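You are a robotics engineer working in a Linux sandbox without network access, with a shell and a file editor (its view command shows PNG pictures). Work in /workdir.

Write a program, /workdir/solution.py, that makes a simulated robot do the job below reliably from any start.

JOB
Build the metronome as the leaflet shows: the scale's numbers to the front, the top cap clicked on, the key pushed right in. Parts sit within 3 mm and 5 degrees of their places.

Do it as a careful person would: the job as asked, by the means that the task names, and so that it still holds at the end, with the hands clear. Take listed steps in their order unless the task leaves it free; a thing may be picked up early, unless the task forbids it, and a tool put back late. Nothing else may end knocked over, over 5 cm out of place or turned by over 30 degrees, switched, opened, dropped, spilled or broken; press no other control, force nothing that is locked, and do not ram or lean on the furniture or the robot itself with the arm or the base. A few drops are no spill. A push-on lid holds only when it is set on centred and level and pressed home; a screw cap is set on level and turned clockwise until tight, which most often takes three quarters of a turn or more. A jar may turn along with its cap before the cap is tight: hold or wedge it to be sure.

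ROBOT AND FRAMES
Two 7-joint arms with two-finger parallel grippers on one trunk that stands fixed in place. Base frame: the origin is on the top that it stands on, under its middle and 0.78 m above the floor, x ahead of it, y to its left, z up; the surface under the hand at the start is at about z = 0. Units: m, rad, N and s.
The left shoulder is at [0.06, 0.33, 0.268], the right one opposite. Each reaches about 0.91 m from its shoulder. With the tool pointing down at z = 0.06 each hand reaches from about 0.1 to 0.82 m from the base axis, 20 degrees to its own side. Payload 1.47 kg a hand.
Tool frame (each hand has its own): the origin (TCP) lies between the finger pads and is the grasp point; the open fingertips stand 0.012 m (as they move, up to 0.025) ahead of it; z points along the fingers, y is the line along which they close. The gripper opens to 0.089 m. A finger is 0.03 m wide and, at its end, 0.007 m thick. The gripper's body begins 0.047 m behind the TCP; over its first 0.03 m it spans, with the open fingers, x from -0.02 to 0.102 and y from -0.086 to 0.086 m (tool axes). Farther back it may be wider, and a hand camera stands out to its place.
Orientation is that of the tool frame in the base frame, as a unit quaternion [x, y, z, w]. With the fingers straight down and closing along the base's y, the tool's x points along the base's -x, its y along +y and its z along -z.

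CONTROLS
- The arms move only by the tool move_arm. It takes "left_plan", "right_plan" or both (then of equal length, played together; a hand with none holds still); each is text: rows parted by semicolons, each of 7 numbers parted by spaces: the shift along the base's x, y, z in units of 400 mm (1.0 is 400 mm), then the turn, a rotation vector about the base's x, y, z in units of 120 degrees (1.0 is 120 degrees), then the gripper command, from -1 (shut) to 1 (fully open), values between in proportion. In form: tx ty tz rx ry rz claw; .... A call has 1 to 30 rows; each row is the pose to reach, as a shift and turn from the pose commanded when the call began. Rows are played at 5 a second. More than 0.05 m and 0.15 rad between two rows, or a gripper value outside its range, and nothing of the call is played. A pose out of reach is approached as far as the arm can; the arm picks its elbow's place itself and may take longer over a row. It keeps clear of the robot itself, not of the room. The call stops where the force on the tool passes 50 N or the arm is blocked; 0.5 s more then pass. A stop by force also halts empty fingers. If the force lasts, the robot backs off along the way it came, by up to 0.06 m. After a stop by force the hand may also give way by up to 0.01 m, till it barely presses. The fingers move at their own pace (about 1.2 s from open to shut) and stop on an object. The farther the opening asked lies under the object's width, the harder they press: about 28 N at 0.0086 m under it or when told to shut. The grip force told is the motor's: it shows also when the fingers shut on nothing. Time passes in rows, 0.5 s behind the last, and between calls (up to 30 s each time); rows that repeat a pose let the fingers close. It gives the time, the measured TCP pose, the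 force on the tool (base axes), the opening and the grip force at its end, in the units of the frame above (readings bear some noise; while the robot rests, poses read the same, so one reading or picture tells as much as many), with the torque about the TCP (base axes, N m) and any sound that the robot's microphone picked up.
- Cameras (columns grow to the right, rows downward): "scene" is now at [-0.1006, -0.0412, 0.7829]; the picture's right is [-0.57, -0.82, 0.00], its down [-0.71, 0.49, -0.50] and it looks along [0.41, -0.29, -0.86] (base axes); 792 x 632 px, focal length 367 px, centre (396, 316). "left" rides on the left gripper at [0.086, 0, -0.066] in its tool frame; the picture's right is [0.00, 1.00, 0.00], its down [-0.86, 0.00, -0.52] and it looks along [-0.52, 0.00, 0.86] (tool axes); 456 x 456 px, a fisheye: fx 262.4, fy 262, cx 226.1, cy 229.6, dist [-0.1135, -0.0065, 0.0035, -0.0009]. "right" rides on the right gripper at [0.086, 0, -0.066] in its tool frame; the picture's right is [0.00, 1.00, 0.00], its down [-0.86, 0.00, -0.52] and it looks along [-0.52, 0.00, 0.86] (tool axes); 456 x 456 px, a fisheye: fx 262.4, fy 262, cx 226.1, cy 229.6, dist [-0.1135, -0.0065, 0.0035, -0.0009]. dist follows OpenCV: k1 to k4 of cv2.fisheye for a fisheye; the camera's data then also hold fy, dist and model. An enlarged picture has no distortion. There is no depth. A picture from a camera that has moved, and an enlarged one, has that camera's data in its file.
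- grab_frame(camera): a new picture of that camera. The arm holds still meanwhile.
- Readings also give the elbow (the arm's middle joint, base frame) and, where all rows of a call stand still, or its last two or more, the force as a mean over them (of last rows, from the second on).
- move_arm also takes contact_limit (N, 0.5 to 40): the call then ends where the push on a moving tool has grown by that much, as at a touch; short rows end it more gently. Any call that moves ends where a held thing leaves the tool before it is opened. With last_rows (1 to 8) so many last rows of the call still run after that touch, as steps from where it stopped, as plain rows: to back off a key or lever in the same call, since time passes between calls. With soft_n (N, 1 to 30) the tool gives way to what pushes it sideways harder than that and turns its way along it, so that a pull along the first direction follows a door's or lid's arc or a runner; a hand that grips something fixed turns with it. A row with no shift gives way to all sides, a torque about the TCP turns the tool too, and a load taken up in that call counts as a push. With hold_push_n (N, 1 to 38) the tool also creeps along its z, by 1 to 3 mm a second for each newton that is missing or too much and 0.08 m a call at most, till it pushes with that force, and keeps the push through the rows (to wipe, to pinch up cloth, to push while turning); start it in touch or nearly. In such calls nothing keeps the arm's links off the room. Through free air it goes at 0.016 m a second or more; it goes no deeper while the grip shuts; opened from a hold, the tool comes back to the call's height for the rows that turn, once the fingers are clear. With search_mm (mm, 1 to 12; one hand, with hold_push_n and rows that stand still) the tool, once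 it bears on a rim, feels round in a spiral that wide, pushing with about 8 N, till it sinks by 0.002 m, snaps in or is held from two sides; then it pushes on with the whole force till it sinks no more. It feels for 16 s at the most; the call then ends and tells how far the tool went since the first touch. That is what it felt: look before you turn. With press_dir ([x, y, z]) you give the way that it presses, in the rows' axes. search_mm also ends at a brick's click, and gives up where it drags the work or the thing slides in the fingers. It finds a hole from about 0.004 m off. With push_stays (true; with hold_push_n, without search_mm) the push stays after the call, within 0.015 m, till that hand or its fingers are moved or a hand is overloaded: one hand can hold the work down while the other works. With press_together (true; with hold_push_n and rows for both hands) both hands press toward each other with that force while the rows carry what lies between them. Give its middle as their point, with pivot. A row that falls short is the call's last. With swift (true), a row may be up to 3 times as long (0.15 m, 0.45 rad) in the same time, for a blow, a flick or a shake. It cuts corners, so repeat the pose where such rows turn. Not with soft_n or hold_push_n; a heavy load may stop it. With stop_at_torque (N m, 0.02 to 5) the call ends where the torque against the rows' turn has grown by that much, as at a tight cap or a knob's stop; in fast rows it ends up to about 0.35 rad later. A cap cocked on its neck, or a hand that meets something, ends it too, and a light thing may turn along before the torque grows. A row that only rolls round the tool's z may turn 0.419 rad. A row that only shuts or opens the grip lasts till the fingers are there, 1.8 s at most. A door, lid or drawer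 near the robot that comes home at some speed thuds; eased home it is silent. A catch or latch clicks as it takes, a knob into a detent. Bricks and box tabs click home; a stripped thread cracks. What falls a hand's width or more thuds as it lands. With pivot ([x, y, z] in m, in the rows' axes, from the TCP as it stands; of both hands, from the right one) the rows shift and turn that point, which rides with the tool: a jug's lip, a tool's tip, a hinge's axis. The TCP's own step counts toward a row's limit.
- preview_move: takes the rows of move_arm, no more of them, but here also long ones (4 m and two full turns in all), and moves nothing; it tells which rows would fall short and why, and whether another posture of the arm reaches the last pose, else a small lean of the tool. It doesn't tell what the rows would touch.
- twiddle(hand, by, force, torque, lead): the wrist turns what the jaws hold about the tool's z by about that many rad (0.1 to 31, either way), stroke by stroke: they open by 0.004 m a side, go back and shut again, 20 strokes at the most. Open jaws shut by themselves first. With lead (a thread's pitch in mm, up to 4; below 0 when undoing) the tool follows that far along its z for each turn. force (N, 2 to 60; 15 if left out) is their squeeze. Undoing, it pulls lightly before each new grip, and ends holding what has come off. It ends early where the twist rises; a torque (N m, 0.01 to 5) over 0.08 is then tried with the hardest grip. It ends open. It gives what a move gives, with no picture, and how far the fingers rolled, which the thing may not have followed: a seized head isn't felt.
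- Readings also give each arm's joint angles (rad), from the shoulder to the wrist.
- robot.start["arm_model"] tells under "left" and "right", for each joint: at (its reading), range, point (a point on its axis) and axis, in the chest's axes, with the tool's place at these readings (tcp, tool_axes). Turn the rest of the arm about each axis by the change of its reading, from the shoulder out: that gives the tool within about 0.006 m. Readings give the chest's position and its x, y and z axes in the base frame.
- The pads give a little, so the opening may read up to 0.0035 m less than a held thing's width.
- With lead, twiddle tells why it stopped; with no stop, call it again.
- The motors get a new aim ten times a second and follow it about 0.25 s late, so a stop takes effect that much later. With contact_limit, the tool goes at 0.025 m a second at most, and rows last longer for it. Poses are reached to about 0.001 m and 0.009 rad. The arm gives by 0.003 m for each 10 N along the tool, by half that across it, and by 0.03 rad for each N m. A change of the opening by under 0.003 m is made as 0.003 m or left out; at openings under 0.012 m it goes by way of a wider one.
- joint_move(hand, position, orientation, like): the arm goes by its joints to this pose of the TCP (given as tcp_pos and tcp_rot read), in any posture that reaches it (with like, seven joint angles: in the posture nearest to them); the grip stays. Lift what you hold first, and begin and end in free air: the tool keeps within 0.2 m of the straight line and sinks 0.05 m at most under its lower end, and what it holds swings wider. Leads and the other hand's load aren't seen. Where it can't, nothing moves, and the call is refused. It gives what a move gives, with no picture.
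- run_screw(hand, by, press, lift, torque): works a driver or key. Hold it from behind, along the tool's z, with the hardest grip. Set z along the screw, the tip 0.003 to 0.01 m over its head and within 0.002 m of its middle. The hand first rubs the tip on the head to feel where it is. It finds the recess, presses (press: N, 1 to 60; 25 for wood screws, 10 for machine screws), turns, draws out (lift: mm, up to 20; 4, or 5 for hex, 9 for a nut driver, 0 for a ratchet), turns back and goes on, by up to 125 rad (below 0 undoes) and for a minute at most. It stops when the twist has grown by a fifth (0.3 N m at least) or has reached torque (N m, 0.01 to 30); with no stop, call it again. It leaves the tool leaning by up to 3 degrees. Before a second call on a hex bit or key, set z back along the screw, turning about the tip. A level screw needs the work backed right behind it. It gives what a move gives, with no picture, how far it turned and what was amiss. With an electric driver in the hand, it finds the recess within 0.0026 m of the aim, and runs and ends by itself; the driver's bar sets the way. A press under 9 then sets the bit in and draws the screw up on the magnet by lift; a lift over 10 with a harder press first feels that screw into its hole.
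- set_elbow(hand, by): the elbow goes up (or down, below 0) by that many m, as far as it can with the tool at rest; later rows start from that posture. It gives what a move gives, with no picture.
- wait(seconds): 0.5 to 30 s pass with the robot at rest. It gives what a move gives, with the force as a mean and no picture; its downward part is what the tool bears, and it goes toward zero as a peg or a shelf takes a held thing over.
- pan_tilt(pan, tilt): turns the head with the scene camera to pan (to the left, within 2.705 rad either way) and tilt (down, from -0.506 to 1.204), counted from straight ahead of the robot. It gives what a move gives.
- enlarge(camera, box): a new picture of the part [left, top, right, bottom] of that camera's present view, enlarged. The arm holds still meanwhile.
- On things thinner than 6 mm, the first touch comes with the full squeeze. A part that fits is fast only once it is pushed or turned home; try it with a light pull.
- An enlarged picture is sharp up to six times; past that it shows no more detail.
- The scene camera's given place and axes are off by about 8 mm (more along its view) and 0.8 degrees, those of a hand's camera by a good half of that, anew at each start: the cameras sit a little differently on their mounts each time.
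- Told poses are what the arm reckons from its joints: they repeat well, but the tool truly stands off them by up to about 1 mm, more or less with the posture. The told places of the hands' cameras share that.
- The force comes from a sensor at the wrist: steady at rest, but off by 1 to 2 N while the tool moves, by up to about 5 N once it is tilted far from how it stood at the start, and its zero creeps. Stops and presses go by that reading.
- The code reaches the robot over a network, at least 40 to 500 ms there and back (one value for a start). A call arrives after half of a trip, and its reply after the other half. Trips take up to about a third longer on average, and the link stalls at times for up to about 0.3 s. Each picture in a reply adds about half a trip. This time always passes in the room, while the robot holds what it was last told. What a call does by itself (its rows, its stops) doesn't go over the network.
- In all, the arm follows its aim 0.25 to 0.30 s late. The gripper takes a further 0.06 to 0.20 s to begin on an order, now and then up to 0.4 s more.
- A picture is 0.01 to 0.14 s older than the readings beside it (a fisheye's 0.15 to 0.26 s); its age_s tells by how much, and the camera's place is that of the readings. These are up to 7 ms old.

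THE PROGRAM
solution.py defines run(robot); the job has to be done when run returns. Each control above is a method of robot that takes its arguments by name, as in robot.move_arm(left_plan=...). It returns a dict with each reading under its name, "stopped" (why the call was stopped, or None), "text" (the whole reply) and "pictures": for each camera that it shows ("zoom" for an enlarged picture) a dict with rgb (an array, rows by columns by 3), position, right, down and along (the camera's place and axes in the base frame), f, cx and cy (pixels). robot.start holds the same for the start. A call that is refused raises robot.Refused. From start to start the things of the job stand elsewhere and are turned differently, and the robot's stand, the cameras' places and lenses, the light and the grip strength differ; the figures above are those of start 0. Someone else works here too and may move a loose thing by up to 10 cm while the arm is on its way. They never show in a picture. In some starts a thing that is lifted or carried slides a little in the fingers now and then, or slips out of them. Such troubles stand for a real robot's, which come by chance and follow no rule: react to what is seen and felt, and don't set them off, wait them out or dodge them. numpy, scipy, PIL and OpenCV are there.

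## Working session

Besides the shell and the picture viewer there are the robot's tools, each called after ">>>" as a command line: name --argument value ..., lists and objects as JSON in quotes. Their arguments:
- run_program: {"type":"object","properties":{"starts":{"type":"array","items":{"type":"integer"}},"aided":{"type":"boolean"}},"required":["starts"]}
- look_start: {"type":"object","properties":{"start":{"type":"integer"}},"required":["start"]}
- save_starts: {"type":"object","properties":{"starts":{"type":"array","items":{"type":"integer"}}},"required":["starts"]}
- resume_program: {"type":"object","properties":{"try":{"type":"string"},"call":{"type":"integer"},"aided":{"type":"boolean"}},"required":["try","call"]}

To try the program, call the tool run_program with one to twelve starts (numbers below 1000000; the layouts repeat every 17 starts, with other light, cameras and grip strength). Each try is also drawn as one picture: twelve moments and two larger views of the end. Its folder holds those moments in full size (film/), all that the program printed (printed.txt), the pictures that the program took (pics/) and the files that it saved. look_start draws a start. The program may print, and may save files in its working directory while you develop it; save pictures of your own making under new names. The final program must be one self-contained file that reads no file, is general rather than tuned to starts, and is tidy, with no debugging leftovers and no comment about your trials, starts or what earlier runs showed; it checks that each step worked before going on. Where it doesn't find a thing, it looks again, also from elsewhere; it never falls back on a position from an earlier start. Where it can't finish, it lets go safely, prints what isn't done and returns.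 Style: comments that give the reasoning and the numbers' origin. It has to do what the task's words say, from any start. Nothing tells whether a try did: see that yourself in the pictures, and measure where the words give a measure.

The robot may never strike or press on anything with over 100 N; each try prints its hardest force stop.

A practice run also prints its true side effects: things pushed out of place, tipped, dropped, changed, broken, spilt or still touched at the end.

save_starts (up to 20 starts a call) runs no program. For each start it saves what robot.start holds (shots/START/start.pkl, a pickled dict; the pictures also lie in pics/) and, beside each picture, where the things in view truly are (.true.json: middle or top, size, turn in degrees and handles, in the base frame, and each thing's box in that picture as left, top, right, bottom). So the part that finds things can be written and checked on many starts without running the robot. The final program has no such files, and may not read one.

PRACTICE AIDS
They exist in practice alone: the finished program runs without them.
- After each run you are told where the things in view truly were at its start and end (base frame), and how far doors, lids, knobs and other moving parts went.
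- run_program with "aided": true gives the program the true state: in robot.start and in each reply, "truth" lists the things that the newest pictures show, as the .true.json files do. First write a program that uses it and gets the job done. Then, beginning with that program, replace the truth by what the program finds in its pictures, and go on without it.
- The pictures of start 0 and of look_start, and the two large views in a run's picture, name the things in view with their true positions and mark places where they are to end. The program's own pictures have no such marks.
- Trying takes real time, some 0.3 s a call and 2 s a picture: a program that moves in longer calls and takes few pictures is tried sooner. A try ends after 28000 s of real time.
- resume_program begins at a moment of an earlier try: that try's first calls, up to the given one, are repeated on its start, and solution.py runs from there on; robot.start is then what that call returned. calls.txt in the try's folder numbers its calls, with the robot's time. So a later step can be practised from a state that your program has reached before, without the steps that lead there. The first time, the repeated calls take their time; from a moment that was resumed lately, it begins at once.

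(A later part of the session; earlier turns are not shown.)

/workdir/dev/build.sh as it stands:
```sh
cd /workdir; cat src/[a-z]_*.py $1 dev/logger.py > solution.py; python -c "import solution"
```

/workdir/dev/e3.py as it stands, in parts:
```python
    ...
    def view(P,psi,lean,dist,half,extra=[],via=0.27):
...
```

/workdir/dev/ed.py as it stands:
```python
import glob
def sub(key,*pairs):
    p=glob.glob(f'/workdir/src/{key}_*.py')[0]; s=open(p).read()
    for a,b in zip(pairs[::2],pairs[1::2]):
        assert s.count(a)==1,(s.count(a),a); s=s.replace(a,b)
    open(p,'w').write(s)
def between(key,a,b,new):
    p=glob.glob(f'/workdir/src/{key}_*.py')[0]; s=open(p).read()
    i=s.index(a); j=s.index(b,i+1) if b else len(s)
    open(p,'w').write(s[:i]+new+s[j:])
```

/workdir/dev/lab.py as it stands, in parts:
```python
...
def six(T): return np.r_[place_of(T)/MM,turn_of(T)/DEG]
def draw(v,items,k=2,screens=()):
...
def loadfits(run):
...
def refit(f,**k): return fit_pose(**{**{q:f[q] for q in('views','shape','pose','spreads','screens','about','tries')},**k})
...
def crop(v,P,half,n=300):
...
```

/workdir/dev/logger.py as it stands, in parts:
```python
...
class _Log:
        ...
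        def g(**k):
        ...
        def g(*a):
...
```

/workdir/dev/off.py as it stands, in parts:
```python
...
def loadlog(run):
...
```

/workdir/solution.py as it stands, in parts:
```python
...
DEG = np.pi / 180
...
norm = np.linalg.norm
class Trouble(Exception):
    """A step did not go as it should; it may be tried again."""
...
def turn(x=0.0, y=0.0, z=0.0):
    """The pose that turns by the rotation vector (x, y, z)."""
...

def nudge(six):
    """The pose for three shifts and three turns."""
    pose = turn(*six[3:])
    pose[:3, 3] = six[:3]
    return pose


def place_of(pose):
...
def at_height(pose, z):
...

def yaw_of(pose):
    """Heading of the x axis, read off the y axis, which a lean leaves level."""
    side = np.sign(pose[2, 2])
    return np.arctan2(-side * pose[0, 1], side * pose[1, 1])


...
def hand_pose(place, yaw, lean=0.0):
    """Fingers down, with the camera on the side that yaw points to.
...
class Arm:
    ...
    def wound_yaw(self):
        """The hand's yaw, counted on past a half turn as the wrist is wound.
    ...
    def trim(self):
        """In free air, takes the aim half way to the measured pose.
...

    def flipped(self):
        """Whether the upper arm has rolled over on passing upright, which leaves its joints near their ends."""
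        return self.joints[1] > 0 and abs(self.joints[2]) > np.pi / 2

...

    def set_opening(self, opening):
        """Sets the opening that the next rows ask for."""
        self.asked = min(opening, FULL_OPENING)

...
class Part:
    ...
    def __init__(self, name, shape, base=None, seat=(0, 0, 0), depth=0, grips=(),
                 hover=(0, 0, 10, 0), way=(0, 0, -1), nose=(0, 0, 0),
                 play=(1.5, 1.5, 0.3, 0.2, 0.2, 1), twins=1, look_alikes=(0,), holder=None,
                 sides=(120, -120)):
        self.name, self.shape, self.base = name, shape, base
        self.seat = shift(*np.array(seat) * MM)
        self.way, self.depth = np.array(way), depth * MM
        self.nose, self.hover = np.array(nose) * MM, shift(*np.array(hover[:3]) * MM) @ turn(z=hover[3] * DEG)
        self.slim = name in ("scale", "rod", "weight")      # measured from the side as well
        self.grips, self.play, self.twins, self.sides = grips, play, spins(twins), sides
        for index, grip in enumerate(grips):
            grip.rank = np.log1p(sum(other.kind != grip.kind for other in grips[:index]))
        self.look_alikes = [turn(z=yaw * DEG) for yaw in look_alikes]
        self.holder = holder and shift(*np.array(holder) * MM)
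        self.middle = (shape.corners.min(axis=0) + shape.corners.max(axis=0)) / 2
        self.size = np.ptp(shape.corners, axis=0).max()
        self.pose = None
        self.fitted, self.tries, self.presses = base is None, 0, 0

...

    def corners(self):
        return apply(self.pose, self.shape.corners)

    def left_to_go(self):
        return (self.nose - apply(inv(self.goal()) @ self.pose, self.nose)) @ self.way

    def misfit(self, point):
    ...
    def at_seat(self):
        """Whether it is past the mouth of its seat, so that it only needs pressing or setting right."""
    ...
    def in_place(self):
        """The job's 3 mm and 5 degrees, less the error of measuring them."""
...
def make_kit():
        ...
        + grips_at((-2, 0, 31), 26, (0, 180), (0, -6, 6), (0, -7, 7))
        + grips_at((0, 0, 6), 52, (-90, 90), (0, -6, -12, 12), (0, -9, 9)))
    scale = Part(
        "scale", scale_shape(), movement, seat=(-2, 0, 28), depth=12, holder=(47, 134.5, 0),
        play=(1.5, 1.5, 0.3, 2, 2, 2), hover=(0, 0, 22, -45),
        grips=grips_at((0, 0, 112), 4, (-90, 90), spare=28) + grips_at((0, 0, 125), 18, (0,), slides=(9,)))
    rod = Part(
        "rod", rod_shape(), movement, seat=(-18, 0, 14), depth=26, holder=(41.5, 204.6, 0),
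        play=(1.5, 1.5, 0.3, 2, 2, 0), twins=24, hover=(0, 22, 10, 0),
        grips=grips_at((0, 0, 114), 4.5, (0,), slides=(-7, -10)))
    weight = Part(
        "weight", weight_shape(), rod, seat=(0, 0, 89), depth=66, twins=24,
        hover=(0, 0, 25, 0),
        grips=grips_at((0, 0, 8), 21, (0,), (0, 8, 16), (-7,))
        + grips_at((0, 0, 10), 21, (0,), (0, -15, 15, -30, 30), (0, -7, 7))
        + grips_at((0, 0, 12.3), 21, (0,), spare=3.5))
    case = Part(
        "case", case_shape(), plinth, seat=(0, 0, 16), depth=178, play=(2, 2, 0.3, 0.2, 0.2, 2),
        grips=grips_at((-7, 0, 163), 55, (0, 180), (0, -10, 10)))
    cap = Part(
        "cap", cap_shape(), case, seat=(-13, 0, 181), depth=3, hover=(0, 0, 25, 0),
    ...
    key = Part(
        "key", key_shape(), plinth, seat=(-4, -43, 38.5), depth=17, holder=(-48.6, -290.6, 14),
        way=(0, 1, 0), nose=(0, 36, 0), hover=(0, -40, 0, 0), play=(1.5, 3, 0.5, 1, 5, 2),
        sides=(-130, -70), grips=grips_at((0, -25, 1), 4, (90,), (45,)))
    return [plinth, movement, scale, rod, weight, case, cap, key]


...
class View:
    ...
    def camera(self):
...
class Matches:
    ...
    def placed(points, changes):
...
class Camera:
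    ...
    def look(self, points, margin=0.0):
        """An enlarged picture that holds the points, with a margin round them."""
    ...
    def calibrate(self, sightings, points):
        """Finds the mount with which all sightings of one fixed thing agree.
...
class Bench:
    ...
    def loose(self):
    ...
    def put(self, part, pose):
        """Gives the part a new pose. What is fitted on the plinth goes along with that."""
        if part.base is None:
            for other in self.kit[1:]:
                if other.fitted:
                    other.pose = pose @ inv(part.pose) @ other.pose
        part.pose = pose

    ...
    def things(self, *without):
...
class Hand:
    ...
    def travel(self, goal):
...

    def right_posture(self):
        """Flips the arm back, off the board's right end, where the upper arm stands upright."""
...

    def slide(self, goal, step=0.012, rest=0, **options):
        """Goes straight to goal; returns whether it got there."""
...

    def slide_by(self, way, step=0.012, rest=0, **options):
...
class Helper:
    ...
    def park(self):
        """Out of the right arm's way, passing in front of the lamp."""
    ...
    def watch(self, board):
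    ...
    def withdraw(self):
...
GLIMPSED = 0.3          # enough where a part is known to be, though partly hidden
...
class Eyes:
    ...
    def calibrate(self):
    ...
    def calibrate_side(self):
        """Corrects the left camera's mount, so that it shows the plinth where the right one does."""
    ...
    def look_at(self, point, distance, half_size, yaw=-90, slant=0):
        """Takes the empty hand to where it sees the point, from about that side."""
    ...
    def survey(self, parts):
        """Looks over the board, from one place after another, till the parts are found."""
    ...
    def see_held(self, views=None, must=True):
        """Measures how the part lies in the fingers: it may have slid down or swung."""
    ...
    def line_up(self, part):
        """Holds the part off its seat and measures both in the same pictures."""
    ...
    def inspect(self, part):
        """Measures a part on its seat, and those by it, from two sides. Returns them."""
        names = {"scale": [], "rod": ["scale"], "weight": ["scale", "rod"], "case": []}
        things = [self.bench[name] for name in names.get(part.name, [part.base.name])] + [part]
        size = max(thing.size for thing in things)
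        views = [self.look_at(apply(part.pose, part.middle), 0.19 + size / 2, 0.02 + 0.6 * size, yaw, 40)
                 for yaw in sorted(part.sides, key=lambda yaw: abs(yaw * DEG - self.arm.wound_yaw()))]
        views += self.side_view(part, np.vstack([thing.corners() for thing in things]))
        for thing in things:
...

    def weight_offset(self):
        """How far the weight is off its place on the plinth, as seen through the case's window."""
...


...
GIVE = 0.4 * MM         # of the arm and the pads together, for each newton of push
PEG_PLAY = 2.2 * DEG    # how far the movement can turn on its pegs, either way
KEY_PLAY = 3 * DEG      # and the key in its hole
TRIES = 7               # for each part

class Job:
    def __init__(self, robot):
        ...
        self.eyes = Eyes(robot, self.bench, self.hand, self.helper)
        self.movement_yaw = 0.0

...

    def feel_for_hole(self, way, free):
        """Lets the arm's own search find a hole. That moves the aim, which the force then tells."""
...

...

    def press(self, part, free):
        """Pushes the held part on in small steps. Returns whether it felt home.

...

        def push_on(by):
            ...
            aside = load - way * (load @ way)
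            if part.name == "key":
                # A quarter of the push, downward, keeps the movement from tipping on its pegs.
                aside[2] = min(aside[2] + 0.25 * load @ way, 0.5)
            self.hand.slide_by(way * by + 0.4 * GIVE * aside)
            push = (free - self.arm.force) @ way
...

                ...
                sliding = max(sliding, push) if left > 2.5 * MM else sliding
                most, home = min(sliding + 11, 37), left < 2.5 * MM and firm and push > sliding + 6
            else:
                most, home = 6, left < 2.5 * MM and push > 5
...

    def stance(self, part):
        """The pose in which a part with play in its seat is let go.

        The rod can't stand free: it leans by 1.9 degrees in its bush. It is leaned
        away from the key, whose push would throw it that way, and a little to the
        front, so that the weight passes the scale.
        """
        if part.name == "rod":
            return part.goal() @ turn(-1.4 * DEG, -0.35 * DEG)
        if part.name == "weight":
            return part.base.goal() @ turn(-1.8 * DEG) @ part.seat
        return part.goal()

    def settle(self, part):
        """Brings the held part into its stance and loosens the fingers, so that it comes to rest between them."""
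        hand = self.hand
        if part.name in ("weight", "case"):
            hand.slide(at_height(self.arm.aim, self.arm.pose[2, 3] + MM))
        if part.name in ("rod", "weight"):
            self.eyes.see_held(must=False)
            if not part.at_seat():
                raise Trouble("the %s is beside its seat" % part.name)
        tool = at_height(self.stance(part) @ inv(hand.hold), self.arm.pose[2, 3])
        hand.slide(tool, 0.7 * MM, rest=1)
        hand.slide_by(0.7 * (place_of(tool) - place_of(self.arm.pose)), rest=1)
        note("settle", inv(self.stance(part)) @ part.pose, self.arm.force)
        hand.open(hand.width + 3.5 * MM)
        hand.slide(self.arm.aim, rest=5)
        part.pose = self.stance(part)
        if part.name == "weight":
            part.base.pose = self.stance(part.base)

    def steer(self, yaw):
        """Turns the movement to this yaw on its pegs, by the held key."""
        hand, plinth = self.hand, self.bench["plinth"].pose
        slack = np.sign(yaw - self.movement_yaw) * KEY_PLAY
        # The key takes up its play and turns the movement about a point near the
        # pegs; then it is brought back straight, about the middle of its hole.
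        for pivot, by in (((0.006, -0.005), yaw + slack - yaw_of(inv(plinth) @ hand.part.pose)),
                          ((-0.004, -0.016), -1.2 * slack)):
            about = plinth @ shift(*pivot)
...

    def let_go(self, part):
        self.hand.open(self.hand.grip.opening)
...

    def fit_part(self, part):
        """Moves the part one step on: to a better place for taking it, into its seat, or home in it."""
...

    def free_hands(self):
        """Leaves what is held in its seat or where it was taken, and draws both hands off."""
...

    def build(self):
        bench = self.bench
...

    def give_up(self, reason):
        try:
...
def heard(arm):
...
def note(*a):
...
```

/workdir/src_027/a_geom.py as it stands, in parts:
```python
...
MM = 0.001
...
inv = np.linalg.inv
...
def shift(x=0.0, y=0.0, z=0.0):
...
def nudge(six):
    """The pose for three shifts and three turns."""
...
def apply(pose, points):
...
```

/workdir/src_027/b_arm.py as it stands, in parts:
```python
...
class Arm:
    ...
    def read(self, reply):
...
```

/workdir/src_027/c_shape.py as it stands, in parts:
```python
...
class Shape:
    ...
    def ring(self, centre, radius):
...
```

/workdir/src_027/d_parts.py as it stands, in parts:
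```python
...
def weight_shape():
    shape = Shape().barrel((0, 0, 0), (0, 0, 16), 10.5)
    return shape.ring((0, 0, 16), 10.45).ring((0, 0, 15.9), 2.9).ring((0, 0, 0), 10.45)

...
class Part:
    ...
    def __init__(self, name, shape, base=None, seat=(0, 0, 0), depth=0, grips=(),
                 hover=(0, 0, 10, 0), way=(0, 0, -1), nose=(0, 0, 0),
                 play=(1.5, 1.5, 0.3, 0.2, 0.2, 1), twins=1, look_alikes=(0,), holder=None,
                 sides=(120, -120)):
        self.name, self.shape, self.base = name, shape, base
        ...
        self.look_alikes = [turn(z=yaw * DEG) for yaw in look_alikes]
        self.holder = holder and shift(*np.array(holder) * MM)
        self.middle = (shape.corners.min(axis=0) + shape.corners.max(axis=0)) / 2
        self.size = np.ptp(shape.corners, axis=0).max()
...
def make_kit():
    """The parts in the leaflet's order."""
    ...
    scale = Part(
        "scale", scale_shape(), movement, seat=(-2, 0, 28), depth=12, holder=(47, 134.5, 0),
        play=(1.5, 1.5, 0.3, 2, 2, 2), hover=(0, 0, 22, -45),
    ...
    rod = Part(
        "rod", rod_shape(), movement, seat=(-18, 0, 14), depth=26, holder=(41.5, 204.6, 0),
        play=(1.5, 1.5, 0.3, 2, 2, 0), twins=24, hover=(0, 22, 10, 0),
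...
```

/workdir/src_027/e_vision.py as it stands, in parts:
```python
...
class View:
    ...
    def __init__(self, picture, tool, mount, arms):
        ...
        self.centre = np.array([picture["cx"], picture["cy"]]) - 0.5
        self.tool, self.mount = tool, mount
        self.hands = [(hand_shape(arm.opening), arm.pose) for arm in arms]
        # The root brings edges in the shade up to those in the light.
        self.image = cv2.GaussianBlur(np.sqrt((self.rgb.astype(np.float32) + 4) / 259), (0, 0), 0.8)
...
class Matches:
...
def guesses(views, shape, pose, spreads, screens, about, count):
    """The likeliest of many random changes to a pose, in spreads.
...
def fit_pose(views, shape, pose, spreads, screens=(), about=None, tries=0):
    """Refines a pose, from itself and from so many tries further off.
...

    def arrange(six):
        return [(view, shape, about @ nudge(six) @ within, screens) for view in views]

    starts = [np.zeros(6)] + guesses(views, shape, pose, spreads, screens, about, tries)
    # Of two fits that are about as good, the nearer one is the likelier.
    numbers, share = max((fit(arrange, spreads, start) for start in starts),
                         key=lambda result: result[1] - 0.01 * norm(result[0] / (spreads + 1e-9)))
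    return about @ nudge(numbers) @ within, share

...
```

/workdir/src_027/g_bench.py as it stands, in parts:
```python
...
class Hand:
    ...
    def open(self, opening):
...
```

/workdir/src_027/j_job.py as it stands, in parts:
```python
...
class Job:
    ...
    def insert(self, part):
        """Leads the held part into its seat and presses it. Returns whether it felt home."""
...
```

>>> resume_program --try "027_start25" --call 90 --aided true

```text
start 25: the program ran to its end; ended at 166 s after 4 calls; force stops 0; side effects: none; picture: runs/028_start25/film.png
truly, at the start (base frame, m): clockwork movement middle [0.21, -0.2, 0.028], turned 169.0 degrees; tempo scale middle [0.309, -0.175, 0.083], turned -90.0 degrees; pendulum rod middle [0.302, -0.103, 0.086], turned -90.0 degrees; sliding weight middle [0.217, -0.03, 0.016], turned -82.0 degrees; pyramid case middle [0.228, -0.455, 0.1], turned -114.0 degrees; winding key middle [0.211, -0.601, 0.022], turned -90.0 degrees; top cap middle [0.28, -0.606, 0.022], turned -49.0 degrees; mug middle [0.588, -0.119, 0.588], turned -95.0 degrees; desk calculator seven button middle [0.553, -0.264, 0.561], slid to -0.0 (shut 0.0, open 0.003); rechargeable battery middle [0.568, 0.136, 0.547], turned -108.0 degrees; desk calculator eight button middle [0.579, -0.262, 0.561], slid to -0.0 (shut 0.0, open 0.003); desk calculator four button middle [0.556, -0.29, 0.561], slid to -0.0 (shut 0.0, open 0.003); silver bangle middle [0.28, -0.82, 0.006], turned 0.0 degrees; desk calculator middle [0.594, -0.278, 0.549], turned 6.0 degrees; desk calculator five button middle [0.582, -0.287, 0.561], slid to -0.0 (shut 0.0, open 0.003); desk calculator nine button middle [0.605, -0.259, 0.561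], slid to -0.0 (shut 0.0, open 0.003)
truly, at the end (base frame, m): clockwork movement middle [0.258, -0.31, 0.044], turned -90.0 degrees; tempo scale middle [0.256, -0.311, 0.127], turned -90.0 degrees; pendulum rod middle [0.302, -0.103, 0.086], turned -90.0 degrees; sliding weight middle [0.217, -0.03, 0.016], turned -82.0 degrees; pyramid case middle [0.228, -0.455, 0.1], turned -114.0 degrees; winding key middle [0.211, -0.601, 0.022], turned -90.0 degrees; top cap middle [0.28, -0.606, 0.022], turned -49.0 degrees; leaflet middle [0.45, -0.31, 0.154], turned -90.0 degrees; metronome plinth middle [0.26, -0.31, 0.023], turned -90.0 degrees; project board middle [0.259, -0.31, 0.019], turned -90.0 degrees; rechargeable battery middle [0.568, 0.136, 0.547], turned -108.0 degrees; desk calculator four button middle [0.556, -0.29, 0.561], slid to -0.0 (shut 0.0, open 0.003); desk calculator seven button middle [0.553, -0.264, 0.561], slid to -0.0 (shut 0.0, open 0.003); desk calculator one button middle [0.559, -0.316, 0.561], slid to -0.0 (shut 0.0, open 0.003); desk calculator clear button middle [0.561, -0.342, 0.561], slid to -0.0 (shut 0.0, open 0.003); battery tester middle [0.595, 0.034, 0.563], turned 2.0 degrees
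truly, parts that move: desk calculator seven button slides from 0 (shut) to 3 (open) mm: -0 at the start, -0 to -0 on the way, -0 at the end; desk calculator eight button slides from 0 (shut) to 3 (open) mm: -0 at the start, -0 to -0 on the way, -0 at the end; desk calculator four button slides from 0 (shut) to 3 (open) mm: -0 at the start, -0 to -0 on the way, -0 at the end; desk calculator five button slides from 0 (shut) to 3 (open) mm: -0 at the start, -0 to -0 on the way, -0 at the end; desk calculator nine button slides from 0 (shut) to 3 (open) mm: -0 at the start, -0 to -0 on the way, -0 at the end; ultrasonic cleaner start button slides from 0 (shut) to 3 (open) mm: -0 at the start, -0 to -0 on the way, -0 at the end; desk calculator one button slides from 0 (shut) to 3 (open) mm: -0 at the start, -0 to -0 on the way, -0 at the end; ultrasonic cleaner lid turns from 0 (shut) to 100 (open) degrees: -0 at the start, -0 to -0 on the way, -0 at the end
162.1 [-0.0088, -0.0589, 0.3701] [-1.23, -1.375, 0.515, 2.464, 0.583, 1.974, 1.213] [0.259, -0.3113, 0.3151] [-0.501, 0.865, 0.006, 0.014] None []
163.2 [-0.034, -0.0718, 0.3838] [-1.129, -1.325, 0.503, 2.475, 0.55, 1.918, 1.293] [0.259, -0.3113, 0.315] [-0.501, 0.865, 0.006, 0.014] None []
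164.2 [-0.0331, -0.0721, 0.3839] [-1.131, -1.325, 0.503, 2.475, 0.55, 1.918, 1.292] [0.259, -0.3113, 0.3149] [-0.501, 0.865, 0.006, 0.014] None []
165.2 [-0.0331, -0.0721, 0.3839] [-1.131, -1.325, 0.503, 2.475, 0.55, 1.918, 1.292] [0.259, -0.3113, 0.3149] [-0.501, 0.865, 0.006, 0.014] None []
166.2 [-0.0331, -0.0721, 0.3839] [-1.131, -1.325, 0.503, 2.475, 0.55, 1.918, 1.292] [0.259, -0.3113, 0.3149] [-0.501, 0.865, 0.006, 0.014] None []
```

```bash
cd /workdir && python - <<'E'
import pickle,numpy as np,glob
for r in sorted(glob.glob('/workdir/runs/0[12]*/log.pkl')):
    L=pickle.load(open(r,'rb')); E=[(i,c[2]['right_elbow'],c[2]['right_joint angles'],'out of reach' in c[2]['text']) for i,c in enumerate(L) if 'right_elbow' in c[2]]
    f=[e[0] for e in E if e[2][1]>0 and abs(e[2][2])>np.pi/2]; o=[e[0] for e in E if e[3]]
    if f or o: print(r.split('/')[-2],len(L),'flipped',f[:1],f[-1:],len(f),'oor',o[:8])
E
cat runs/024_start11/printed.txt | cut -c1-600 | tail -8
```

```text
010_start1 78 flipped [] [] 0 oor [77]
011_start1 128 flipped [] [] 0 oor [35, 36]
012_start1 31 flipped [] [] 0 oor [30]
015_start1 56 flipped [] [] 0 oor [30, 31, 32, 39, 40, 43, 44, 45]
022_start2 330 flipped [238] [329] 73 oor [272, 283, 294, 305, 316, 327]
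027_start24 324 flipped [] [] 0 oor [83]
027_start25 301 flipped [] [] 0 oor [91]
028_start25 5 flipped [] [] 0 oor [1, 2, 3]
None [ 2.03  -1.92  -0.305  2.464 -0.576  2.199 -3.06 ] [0.204, 0.585, 0.215]
None [ 2.463 -1.421 -0.258  1.998 -0.559  2.349 -2.74 ] [0.288, 0.4971, 0.3621]
None [ 2.473 -1.737 -0.918  2.681 -1.204  1.689 -2.688] [0.317, 0.48, 0.251]
```

```bash
cd /workdir && grep -h -i "posture\|refus" runs/*/printed.txt runs/*/calls.txt | cut -c1-500 | head; python - <<'E'
import pickle,numpy as np
from scipy.spatial.transform import Rotation as R
L=pickle.load(open('/workdir/runs/022_start2/log.pkl','rb')); last=None
for i in range(228,275):
    o=L[i][2]
    if 'right_elbow' in o and (last is None or np.abs(np.array(o['right_joint angles'])-last).max()>.3):
        last=np.array(o['right_joint angles']); M=R.from_quat(o['right_tcp_rot']).as_matrix()
        print(i,np.round(o['right_tcp_pos'],2),'yaw%d'%np.degrees(np.arctan2(M[0,1],-M[1,1])),M[:2,2].round(2),np.round(o['right_elbow'],2),last.round(2))
print(L[0][2]['arm_model']['right'])
print([l for l in L[272][2]['text'].split('\n') if 'reach' in l])
E
```

```text
refused 492 is not a number from 0 to 456
{'stopped': None, 'text': "right hand would fall short: row 2 (row 2: the arm would meet the robot's body; short by 0.127 m and 0.0 rad; no clear posture reaches the last pose from here)", 'right hand would fall short': "row 2 (row 2: the arm would meet the robot's body; short by 0.127 m and 0.0 rad; no clear posture reaches the last pose from here)", 'pictures': {}}
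Refused: it found no way there; nothing moved
Refused: it found no way there; nothing moved
Refused: it found no way there; nothing moved
229 [ 0.3  -0.55  0.17] yaw-41 [-0.17  0.16] [-0.03 -0.43  0.53] [ 0.45 -0.53 -1.09  2.4  -0.43  1.29  0.38]
230 [ 0.32 -0.66  0.08] yaw-129 [0.21 0.26] [ 0.03 -0.46  0.53] [ 0.99 -0.37 -2.02  2.34 -0.01  0.76  1.24]
238 [ 0.25 -0.37  0.27] yaw-60 [-0.18  0.31] [ 0.07 -0.1   0.45] [ 1.66  1.04 -2.5   2.46  0.53  1.97 -0.04]
267 [ 0.2  -0.42  0.41] yaw-119 [0.19 0.32] [ 0.15 -0.13  0.47] [ 1.22  0.98 -2.82  2.17  0.5   2.25  0.56]
269 [ 0.21 -0.33  0.41] yaw40 [-0.29 -0.24] [-0.09 -0.18  0.48] [ 2.46  0.95 -2.7   2.15  0.01  2.06 -1.14]
270 [ 0.21 -0.29  0.41] yaw120 [ 0.18 -0.33] [-0.17 -0.19  0.39] [ 2.68  1.33 -2.74  2.32  0.13  1.83 -2.36]
272 [ 0.24 -0.34  0.3 ] yaw165 [ 0.08 -0.03] [-0.19 -0.27  0.43] [ 2.94  1.19 -3.06  2.65  0.06  1.59 -3.06]
{'at': [-1.54113, -0.26442, -0.00733, 2.12476, -0.00227, 1.28107, 1.59349], 'range': [[-3.05433, 3.05433], [-2.02458, 2.05949], [-3.05433, 3.05433], [-0.05236, 3.15905], [-3.05433, 3.05433], [-1.65806, 3.10669], [-3.05433, 3.05433]], 'point': [[0.06, -0.33, 0.0], [0.06, -0.33, 0.0], [0.0577, -0.2534, 0.2828], [0.0588, -0.3041, 0.2966], [0.0668, -0.6544, 0.2731], [0.0668, -0.6544, 0.2731], [0.0685, -0.7304, 0.1761]], 'axis': [[0.0, 0.0, 1.0], [0.9996, 0.0296, 0.0], [-0.0077, 0.2613, 0.9652], [0.9997, 0.0225, 0.0019], [0.0221, -0.9581, -0.2855], [0.9997, 0.0231, -0.0002], [-0.0002, -0.0003, -1.0]], 'slides': [False, False, False, False, False, False, False], 'tcp': [0.0685, -0.7304, 0.0263], 'tool_axes': [[-1.0, -0.0004, 0.0002], [-0.0004, 1.0, -0.0003], [-0.0002, -0.0003, -1.0]]}
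['right hand out of reach, approached as far as the arm can: row 9 (row 9: joint 3, 7 at its end (1 is at the shoulder); short by 0.008 m and 0.052 rad)']
```

```bash
cd /workdir && python - <<'E'
exec(open('dev/lab.py').read())
F=loadfits('027_start23')
f=[f for f in F if f['name']=='rod' and f['call']==168][0]
T=f['out'][0]; print(six(T),f['out'][1])
ims=[]
for v in f['views']:
    v2=NS(rgb=draw(v,[(f['shape'],T)],1,f['screens']),project=v.project,focal=v.focal,camera=v.camera)
    for z in (.15,.087,.035): ims.append(crop(v2,apply(T,(0,0,z)),.018,260))
    print(six(fit_pose([v],f['shape'],T,(.3,.3,.1,2,2,0),f['screens'],tries=3)[0]))
cv2.imwrite('/tmp/m.png',np.vstack([np.hstack(ims[i:i+3]) for i in (0,3,6)])[...,::-1])
E
```

```text
[ 240.65 -307.05   37.88   -1.76   -0.14   -0.8 ] 0.5280870546225753
[ 240.65 -307.06   37.88   -1.09   -0.56   -0.79]
[ 240.65 -307.05   37.88   -1.65   -0.13   -0.8 ]
[ 240.65 -307.05   37.88   -1.12   -0.57   -0.79]
```

View /tmp/m.png

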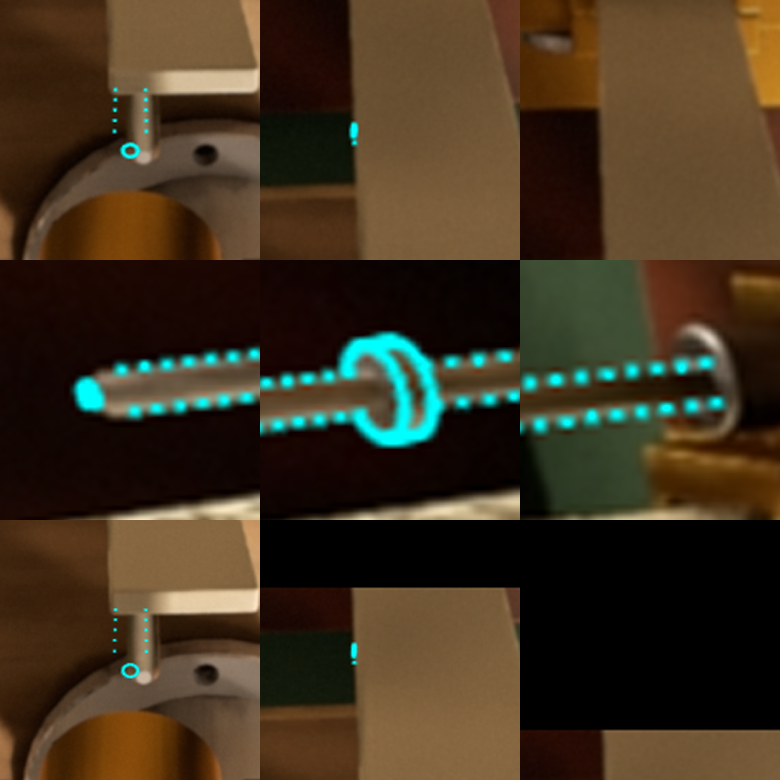

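```bash
cd /workdir && python - <<'E'
import sys; sys.path.insert(0,'dev')
from ed import *
sub('e','''        self.tool, self.mount = tool, mount
''','''        self.tool, self.mount = tool, mount
        self.from_side = len(arms) > 1
''','''    def arrange(six):
        return [(view, shape, about @ nudge(six) @ within, screens) for view in views]

    starts = [np.zeros(6)] + guesses(views, shape, pose, spreads, screens, about, tries)
''','''    def arrange(numbers):
        there = about @ nudge(numbers[:6]) @ within
        return [(view, shape, shift(*numbers[6:] * view.from_side) @ there, screens) for view in views]

    starts = [np.zeros(6)] + guesses(views, shape, pose, spreads, screens, about, tries)
    if any(view.from_side for view in views):
        # The two arms agree to about a mm, so the left camera may show it shifted by that.
        spreads, starts = np.r_[spreads, [0.8 * MM] * 3], np.pad(starts, ((0, 0), (0, 3)))
''','''    return about @ nudge(numbers) @ within, share''','''    return about @ nudge(numbers[:6]) @ within, share''')
E
cat > /tmp/t.py <<'E'
exec(open('dev/lab.py').read())
np.set_printoptions(precision=1)
for s in sys.argv[1:]:
    F=loadfits(s); L=loadlog(s); out=[]
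    for f in F:
        if f['name'] in('rod','weight') and len(f['views'])==3 and f['views'][1].from_side and f['out'][1]>.4 and f['spreads'][2]!=9 and f['out'][0][2,3]>{'rod':0,'weight':.15}[f['name']] and (f['name']=='weight' or f['about'] is None):
            c=f['call']; T={t['name'].split()[-1]:t for k in L[:c+1] for t in k[2].get('truth',[])}
            h={'rod':.0775,'weight':.008}[f['name']]
            e=lambda r:((apply(r[0],(0,0,h))-T[f['name']]['centre'])*1000)[:2 if h>.01 else 3]
            k=dict(spreads=(.5,.5,.2,1.4,1.4,0)) if h>.01 else {}
            out.append('%d%s%s%s%s'%(c,f['name'][0],e(f['out']),e(refit(f,**k)),e(refit(f,views=f['views'][::2],**k))))
    print(s,*out[:4])
E
python /tmp/t.py 027_start{18,20,21,23,24} & python /tmp/t.py 027_start25 025_start{0,5,9,11}; wait
```

```text
027_start25 147w[-1.1  1.2 -0.2][-1.4  1.2 -0.4][-1.9  1.2 -1. ] 147r[0.3 0.2][-0.2  0.1][-0.2  0.1]
025_start0 169w[-1.1 -1.3 -0.5][-1.2 -1.3 -0.6][-1.5 -1.2 -0.9] 169r[-1.  -0.7][-0.8 -0.7][-0.8 -0.7]
025_start5 127w[-0.9  0.2  0.9][-0.9  0.2  0.9][-0.9  0.2  0.9] 127r[0.1 1.8][0.2 1.7][-0.7  1.1]
025_start9 154w[-0.9 -0.4 -0.8][-0.7 -0.5 -0.5][-0.6 -0.5 -0.4] 154r[ 0.2 -1.1][-0.  -1.3][-0.1 -1.3]
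025_start11 129w[-1.7  0.3 -0. ][-1.7  0.3  0. ][-1.9  0.4 -0.3] 129r[-0.4  0.6][-0.9  0.5][-0.9  0.5]
027_start18 143w[-1.4  0.1 -0.8][-1.4  0.1 -0.8][-1.6  0.1 -1. ] 143r[0.4 0.1][-0.1 -0.2][-0.1 -0.2] 151w[-0.7 -0.9 -0.2][-0.7 -0.9 -0.2][-0.9 -0.9 -0.4] 151r[0.3 0.2][-0.1 -0.2][-0.1 -0.2]
027_start20 137w[-0.5 -0.5 -0.5][-0.5 -0.5 -0.5][-0.7 -0.5 -0.7] 137r[0.  0.2][-0.1  0.1][-0.1  0.1]
027_start21 129w[-1.2 -1.1 -0.6][-1.2 -1.1 -0.5][-1.4 -1.1 -0.7] 129r[ 0.2 -0.2][-0.2 -0.5][ 0.7 -0.5]
027_start23 160w[-0.8  0.4 -0.8][-0.7  0.4 -0.8][-0.7  0.4 -0.7] 160r[0.8 1.8][0.1 1.1][0.  1.1] 168w[-1.3  0.6 -0.9][-1.3  0.6 -0.9][-1.3  0.6 -0.9] 168r[1.5 2.3][0.9 1.1][0.9 1.1]
027_start24 178w[-0.4  0.6 -1.1][-0.5  0.6 -1.2][-0.6  0.6 -1.4] 178r[-0.4 -0. ][-0.6 -0. ][-0.8 -0.5]
```

```bash
cd /workdir && python - <<'E'
import sys; sys.path.insert(0,'dev')
from ed import *
sub('d','(0, 0, 16), 10.5)','(0, 0, 16), 10.42)','ring((0, 0, 16), 10.45)','ring((0, 0, 16), 10.35)','ring((0, 0, 0), 10.45)','ring((0, 0, 0), 10.35)')
exec(open('dev/lab.py').read())
ims=[]
for s in ['027_start23','025_start5','025_start9','025_start0','025_start11','027_start18','027_start20','027_start21','027_start24','027_start25']:
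    F=loadfits(s)
    f=[f for f in F if f['name']=='rod' and len(f['views'])==3 and f['views'][1].from_side and f['about'] is None][0]
    T=refit(f,spreads=(.5,.5,.2,1.4,1.4,0))[0]; v=f['views'][2]
    w=[g for g in F if g['name']=='weight' and g['call']==f['call']][0]; W=refit(w)
    print(s,six(inv(w['out'][0])@W[0])[:3],W[1]-w['out'][1])
    v2=NS(rgb=draw(v,[(f['shape'],T),(w['shape'],W[0])],1,f['screens']),project=v.project,focal=v.focal,camera=v.camera)
    ims.append(crop(v2,apply(T,(0,0,.16)),.02,220))
cv2.imwrite('/tmp/m.png',np.vstack([np.hstack(ims[i:i+5]) for i in (0,5)])[...,::-1])
E
```

```text
027_start23 [0.3  0.   0.31] 0.01903528612521921
025_start5 [0.41 0.03 0.2 ] 0.02520975798296332
025_start9 [ 0.33 -0.    0.38] 0.03073265782842427
025_start0 [ 0.04 -0.    0.03] 0.01502398646768488
025_start11 [0.23 0.06 0.24] 0.03242469979042695
027_start18 [ 0.23 -0.01  0.25] 0.011906750088859441
027_start20 [ 0.17 -0.01  0.17] 0.015419870976865258
027_start21 [0.24 0.01 0.25] 0.016372579459073333
027_start24 [0.12 0.01 0.14] 0.007952614409281522
027_start25 [-0.04 -0.07 -0.06] 0.03171043536210694
```

View /tmp/m.png

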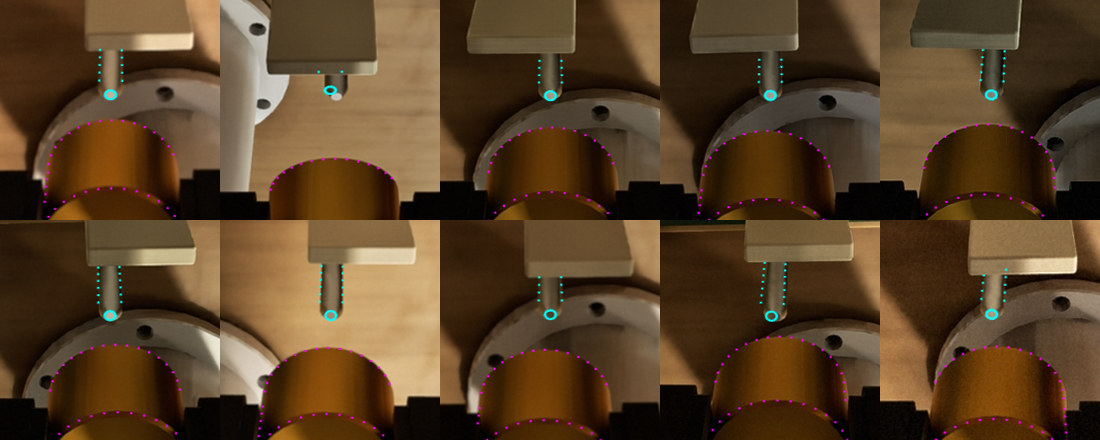

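```bash
cd /workdir && python - <<'E'
import sys; sys.path.insert(0,'dev')
from ed import *
sub('d','(0, 0, 16), 10.42)','(0, 0, 16), 10.4)','ring((0, 0, 16), 10.35)','ring((0, 0, 16), 10.3)','ring((0, 0, 0), 10.35)','ring((0, 0, 0), 10.3)',
'''    def corners(self):
        return apply(self.pose, self.shape.corners)

    def left_to_go(self):
        return (self.nose - apply(inv(self.goal()) @ self.pose, self.nose)) @ self.way
''','''    def ideal(self):
        """Its pose on the plinth, if no seat under it had any play."""
        return self.base.ideal() @ self.seat if self.base else self.pose

    def corners(self):
        return apply(self.pose, self.shape.corners)

    def off_centre(self):
        """How far its middle is to the back and to the left of the ideal."""
        return (apply(inv(self.ideal()) @ self.pose, self.middle) - self.middle)[:2]

    def left_to_go(self):
        return (self.nose - apply(inv(self.goal()) @ self.pose, self.nose)) @ self.way
''',
'''play=(1.5, 1.5, 0.3, 2, 2, 0), twins=24''','''play=(0.8, 0.8, 0.3, 2, 2, 0), twins=24''',
'''seat=(0, 0, 16), depth=178, play=(2, 2, 0.3, 0.2, 0.2, 2),''','''seat=(0, 0, 16), depth=5, hover=(0, 0, 183, 0),
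        play=(2, 2, 0.3, 0.2, 0.2, 2),''',
'seat=(-4, -43, 38.5), depth=17','seat=(-4.5, -43, 38.5), depth=16')
sub('g','''        """Gives the part a new pose. What is fitted on the plinth goes along with that."""
        if part.base is None:
            for other in self.kit[1:]:
                if other.fitted:
                    other.pose = pose @ inv(part.pose) @ other.pose
''','''        """Gives the part a new pose. What is fitted on it goes along."""
        for other in self.kit:
            if other.base is part and other.fitted and part.pose is not None:
                self.put(other, pose @ inv(part.pose) @ other.pose)
''')
between('g','    def right_posture','    def slide(','')
between('b','    def flipped','    def set_opening','')
sub('h','''        names = {"scale": [], "rod": ["scale"], "weight": ["scale", "rod"], "case": []}
''','''        names = {"scale": [], "rod": ["movement", "scale"], "case": [],
                 "weight": ["plinth", "movement", "scale", "rod"]}
''','''        views = [self.look_at(apply(part.pose, part.middle), 0.19 + size / 2, 0.02 + 0.6 * size, yaw, 40)
                 for yaw in sorted(part.sides, key=lambda yaw: abs(yaw * DEG - self.arm.wound_yaw()))]
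''','''        middle = np.minimum(apply(part.pose, part.middle), (1, 1, 0.11 if part.slim else 1))
        views = [self.look_at(middle, 0.19 + size / 2, 0.02 + 0.6 * size, yaw, 40) for yaw in part.sides]
''')
sub('d','sides=(120, -120)','sides=(-115, 120)','sides=(-130, -70)','sides=(-70, -130)')
between('h','    def weight_offset',None,'''    def see_weight(self):
        """Measures the weight through the case's window. Returns whether it was made out."""
        plinth, weight = self.bench["plinth"], self.bench["weight"]
        close = self.look_at(place_of(weight.ideal()), 0.26, 0.04, 165, 30)
        wide = self.camera.look(plinth.corners(), 0.02)
        self.bench.put(plinth, fit_pose([wide], plinth.shape, plinth.pose, plinth.play,
                                        self.bench.things(plinth), tries=3)[0])
        weight.pose, share = fit_pose([close], weight.shape, weight.ideal(), (2.5, 2.5, 0.2, 1, 1, 0), tries=4)
        note("window", weight.off_centre() / MM, share)
        return share > 0.6 * GLIMPSED       # it is dark in there
''')
between('j','    def feel_for_hole','    def press(','''    def pecks(self, part, goal, way, depth):
        """Moves the held part along way toward goal till it touches, and yields the force in free air.

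        For as long as it stops on the hole's rim, depth short of goal, it is drawn
        back and tried further aside. Sliding it over the rim would drag the work.
        """
        hand = self.hand

        def short():
            return (apply(goal, part.nose) - apply(part.pose, part.nose)) @ way

        start, across = short(), np.array([goal[:3, 0], np.cross(way, goal[:3, 0])])
        # The scale's slot takes it from half a mm off, the other holes from over a mm.
        for aside in lattice(MM if part.name == "scale" else 2 * MM, 2.1 * MM) @ across:
            self.arm.trim()
            hand.slide(shift(*aside - short() * way) @ goal @ inv(hand.hold), 0.006, rest=1)
            free = self.arm.force
            # The end of the way is slow: a jolt of 20 mm a second would throw the scale or the rod over.
            if short() < 0.02 or hand.slide_by(way * (short() - 0.018), 0.004, contact_limit=3.5):
                hand.slide_by(way * (short() + 6 * MM), MM, contact_limit=3.5)
            note("left", short() / MM, "force", self.arm.force - free, "at", inv(goal) @ part.pose)
            yield free
            if abs(short() - depth) > 2.5 * MM:
                break
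            hand.slide_by(-4 * MM * way, 0.002)
        hand.slide_by(way * (short() - start), 0.004)

    def set_down(self, part, place):
        hand, down = self.hand, np.array([0, 0, -1.0])
        in_holder = self.bench.in_holder(part, place)
        over = shift(z=0.045 if in_holder else 0.015) @ place
        hand.travel(over @ inv(hand.hold))
        self.eyes.see_held(must=False)
        hand.slide(over @ inv(hand.hold), rest=1)
        hand.slide(shift(z=-0.008) @ place @ inv(hand.hold), 0.002, contact_limit=3)
        note("set down", inv(place) @ part.pose)

    def insert(self, part):
        """Leads the held part into its seat and presses it. Returns whether it felt home."""
        for _ in range(3):
            self.eyes.line_up(part)
            goal = part.goal()
            if part.name == "weight":
                # It passes the scale's top 3.6 mm off; the rod's tip finds its hole from 2 mm.
                back = apply(inv(part.base.goal()) @ part.goal(part.depth), part.nose)[0] - 2.2 * MM
                goal = goal @ shift(-max(back, 0))
            for free in self.pecks(part, goal, goal[:3, :3] @ part.way, part.depth):
                # A push fit bears on its rim even when it is rightly placed.
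                if part.left_to_go() < part.depth - 1.5 * MM or (
                        part.name in ("cap", "key") and part.left_to_go() < part.depth + MM):
                    home = self.press(part, free)
                    # Far past its seat, it has gone down beside the hole. The key may have slid in the fingers.
                    if ((home or part.left_to_go() < min(3 * MM, part.depth - MM))
                            and (part.left_to_go() > -5 * MM or part.name == "key")):
                        return home
        raise Trouble("the %s does not go in" % part.name)

''')
sub('j','''            self.hand.slide_by(way * by + 0.4 * GIVE * aside)''','''            self.hand.slide_by(way * by + 0.4 * GIVE * aside, 0.8 * MM)''',
'''                most, home = min(sliding + 11, 37), left < 2.5 * MM and firm and push > sliding + 6
''','''                most = min(sliding + 11 if left < part.depth - 4 * MM else 11 + 5 * part.presses, 37)
                home = left < 2.5 * MM and firm and push > sliding + 6
''',
'''PEG_PLAY = 2.2 * DEG    # how far the movement can turn on its pegs, either way
KEY_PLAY = 3 * DEG      # and the key in its hole
''','''PEGS = (14 * MM, 0)     # their middle on the plinth
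PEG_PLAY = 2.2 * DEG    # how far the movement can turn on them, either way
''','self.movement_yaw = 0.0','self.rod_thrown = False')
between('j','    def stance','    def let_go','''    def stance(self, part):
        """The pose in which a part with play in its seat is let go.

        The rod can't stand on its round foot: it leans by 1.9 degrees in its bush,
        which takes the weight 3.3 mm aside. The key's push will turn the movement
        on its pegs, and so take the bush 2 mm to the left. So the rod's foot is
        pushed there at once, and the rod is leaned to the right against that, at
        first also a little to the front, so that the weight passes the scale.
        """
        if part.name == "rod":
            turned = turn_about(apply(self.bench["plinth"].pose, (*PEGS, 0)), -PEG_PLAY)
            left = apply(inv(part.goal()), place_of(turned @ part.ideal()))[1] + MM
            return part.goal() @ shift(y=np.clip(left, MM, 3.5 * MM)) @ turn(1.4 * DEG, -0.35 * DEG)
        if part.name == "weight":
            return part.base.goal() @ turn(1.6 * DEG) @ part.seat
        return part.goal()

    def settle(self, part):
        """Brings the held part into its stance and loosens the fingers, so that it comes to rest between them."""
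        hand = self.hand
        if part.name in ("weight", "case"):
            hand.slide(at_height(self.arm.aim, self.arm.pose[2, 3] + MM))
        if part.name in ("rod", "weight"):
            self.eyes.see_held(must=False)
            if not part.at_seat():
                raise Trouble("the %s is beside its seat" % part.name)
        stance = self.stance(part)
        tool = at_height(stance @ inv(hand.hold), self.arm.pose[2, 3])
        hand.slide(tool, 0.6 * MM, rest=1)
        hand.slide_by(0.7 * (place_of(tool) - place_of(self.arm.pose)), rest=1)
        if part.name == "case":
            hand.slide_by((0, 0, -3 * MM), 0.4 * MM, contact_limit=2)
        note("settle", inv(stance) @ part.pose, self.arm.force)
        hand.open(hand.width + 3.5 * MM)
        hand.slide(self.arm.aim, rest=5)
        part.pose = stance
        if part.name == "weight":
            part.base.pose = stance @ inv(part.seat)

    def turn_movement(self):
        """Draws the movement round to its other stop by the held key, for a rod that leans to the left."""
        # The key first takes up 2 degrees of play in its hole, and is then set straight in that.
        for pivot, by in ((PEGS, 2 * PEG_PLAY + 2.5 * DEG), ((-4 * MM, -12 * MM), -2.5 * DEG)):
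            pivot = apply(self.bench["plinth"].pose, (*pivot, 0))
            self.hand.play([turn_about(pivot, angle) @ self.arm.aim for angle in np.linspace(0, by, 16)])
            note("steer", by / DEG, self.arm.force)

''')
between('j','''            if part.name == "key":
                self.helper.withdraw()''','    def free_hands','''            if part.name == "key" and self.rod_thrown:
                self.helper.withdraw()
                self.turn_movement()
            part.pose = part.goal()
        self.let_go(part)
        for thing in self.eyes.inspect(part):
            if thing is part or thing.name in ("scale", "rod"):
                thing.fitted = thing.in_place()
        note("off", part.name, part.off_centre() / MM)
        # A stop that was not felt clearly is felt for once more; the cap must be heard.
        if not home and (part.presses < 2 or part.name == "cap"):
            part.fitted = False
        if part.name == "rod" and part.presses < 3 and norm((part.pose - self.stance(part))[:3, 2]) > 1.5 * DEG:
            part.fitted = False
        if part.name == "weight" and part.presses < 4 and norm(part.off_centre()) > 2.3 * MM:
            part.fitted = False

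''')
between('j','    def build','    def give_up','''    def fit_all(self):
        """Fits the loose parts in their order. After any trouble, it looks at everything anew."""
        bench, trouble = self.bench, None
        while bench.loose():
            part = bench.loose()[0]
            part.tries += 1
            if part.tries > TRIES:
                raise trouble or Trouble("the %s does not stay in its place" % part.name)
            try:
                if trouble:
                    self.free_hands()
                    self.eyes.survey([bench["plinth"], *bench.loose()])
                elif part.pose is None:
                    self.eyes.survey(bench.loose())
                if part.pose is None:
                    raise Trouble("the %s is not to be seen" % part.name)
                self.fit_part(part)
                trouble = None
            except Trouble as reason:
                note("TROUBLE", reason)
                print("Trying again: %s." % reason)
                trouble = reason

    def build(self):
        bench = self.bench
        self.helper.park()
        self.eyes.calibrate()
        self.helper.watch(bench.board)
        self.eyes.calibrate_side()
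        self.fit_all()
        # A jolt may have thrown the rod over inside the case.
        for _ in range(2):
            off = bench["weight"].off_centre() if self.eyes.see_weight() else np.zeros(2)
            if norm(off) < 2.7 * MM or (abs(off[1]) if self.rod_thrown else off[1]) < 1.8 * MM:
                break
            self.rod_thrown, bench["key"].fitted = off[1] > 0, False
            self.fit_all()
        self.hand.travel(hand_pose(apply(bench.board, (-0.02, -0.25, 0.28)), -60 * DEG))

''')
sub('a','''def nudge(six):''','''def turn_about(point, yaw):
    return shift(*point) @ turn(z=yaw) @ shift(*-point)


def nudge(six):''','''def yaw_of(pose):''','''def lattice(spacing, radius):
    """The points of a six-sided lattice within radius, the nearest first."""
    points = [spacing * np.array([a + b / 2, b * 0.75 ** 0.5]) for a in range(-3, 4) for b in range(-3, 4)]
    return np.array([point for point in sorted(points, key=norm) if norm(point) < radius])


def yaw_of(pose):''')
E
sh dev/build.sh && python -m pyflakes solution.py 2>/dev/null | head; cat dev/mock.py | head -50
```

```text
exec(open('/workdir/dev/lab.py').read())
import json,time
NAMES={'movement':'clockwork movement','weight':'sliding weight','case':'pyramid case','cap':'top cap','scale':'tempo scale','rod':'pendulum rod','key':'winding key'}
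class Fake:
    def __init__(s,start=0):
        s.start=pickle.load(open(f'/workdir/shots/{start}/start.pkl','rb'))
    def preview_move(s,**k): return {'text':''}
def mkjob(start):
    j=Job(Fake(start)); T={}
    for f in glob.glob(f'/workdir/shots/{start}/pics/*.true.json'):
        for t in json.load(open(f))['things']: T[t['name']]=t
    B=shift(0.259,round(T['winding key']['centre'][1]+0.291,2),0.008)
    j.bench.board=j.bench["plinth"].pose=B
    for p in j.bench.kit[1:]:
        t=T[NAMES[p.name]]
        p.pose=B@p.holder if p.holder is not None else shift(*t['centre'][:2],0.008)@turn(z=(t['yaw']+90)*DEG)
    a=j.arm; a.wy=-np.pi/2; a.pose=a.aim=hand_pose(apply(B,(0,0,0.3)),a.wy)
    a.wound_yaw=lambda:a.wy
    def play(poses,**o):
        for p in poses: a.wy=wrap(yaw_of(p),middle=a.wy); a.pose=a.aim=p
        a.opening=a.asked or a.opening; a.last=poses
    a.play=play; a.unfold=lambda:0
    return j
```

```bash
cd /workdir && python - <<'E'
import sys; sys.path.insert(0,'dev')
from ed import *
between('j','    def set_down','    def insert','''    def set_down(self, part, place):
        """Lowers the held part onto the mat or into its holder."""
        depth = part.holder_depth * self.bench.in_holder(part, place)
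        for _ in range(2):
            self.hand.travel(shift(z=depth + 0.015) @ place @ inv(self.hand.hold))
            self.eyes.see_held(must=False)
            for _ in self.pecks(part, place, np.array([0, 0, -1.0]), depth):
                if not depth or part.pose[2, 3] - place[2, 3] < depth - 8 * MM:
                    return
        raise Trouble("the %s does not go into its holder" % part.name)

''')
sub('j','''        if part.name == "case":
            hand.slide_by((0, 0, -3''','''        if part.name in ("weight", "case"):
            hand.slide_by((0, 0, -3''')
sub('d','holder=None,\n','holder=None,\n                 holder_depth=0,',
'''        self.holder = holder and shift(*np.array(holder) * MM)
''','''        self.holder, self.holder_depth = holder and shift(*np.array(holder) * MM), holder_depth * MM
''','holder=(47, 134.5, 0),','holder=(47, 134.5, 0), holder_depth=20,','holder=(41.5, 204.6, 0),','holder=(41.5, 204.6, 0), holder_depth=31,')
E
sed -i 's/holder_depth=0,                 sides/holder_depth=0, sides/' src/d_parts.py; sh dev/build.sh && python -c "
exec(open('solution.py').read()); k=make_kit(); print(lattice(2,2.1).round(1).tolist())"
```

```text
[[0.0, 0.0], [-1.0, 1.7], [-1.0, -1.7], [1.0, 1.7], [1.0, -1.7], [-2.0, 0.0], [2.0, 0.0]]
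```

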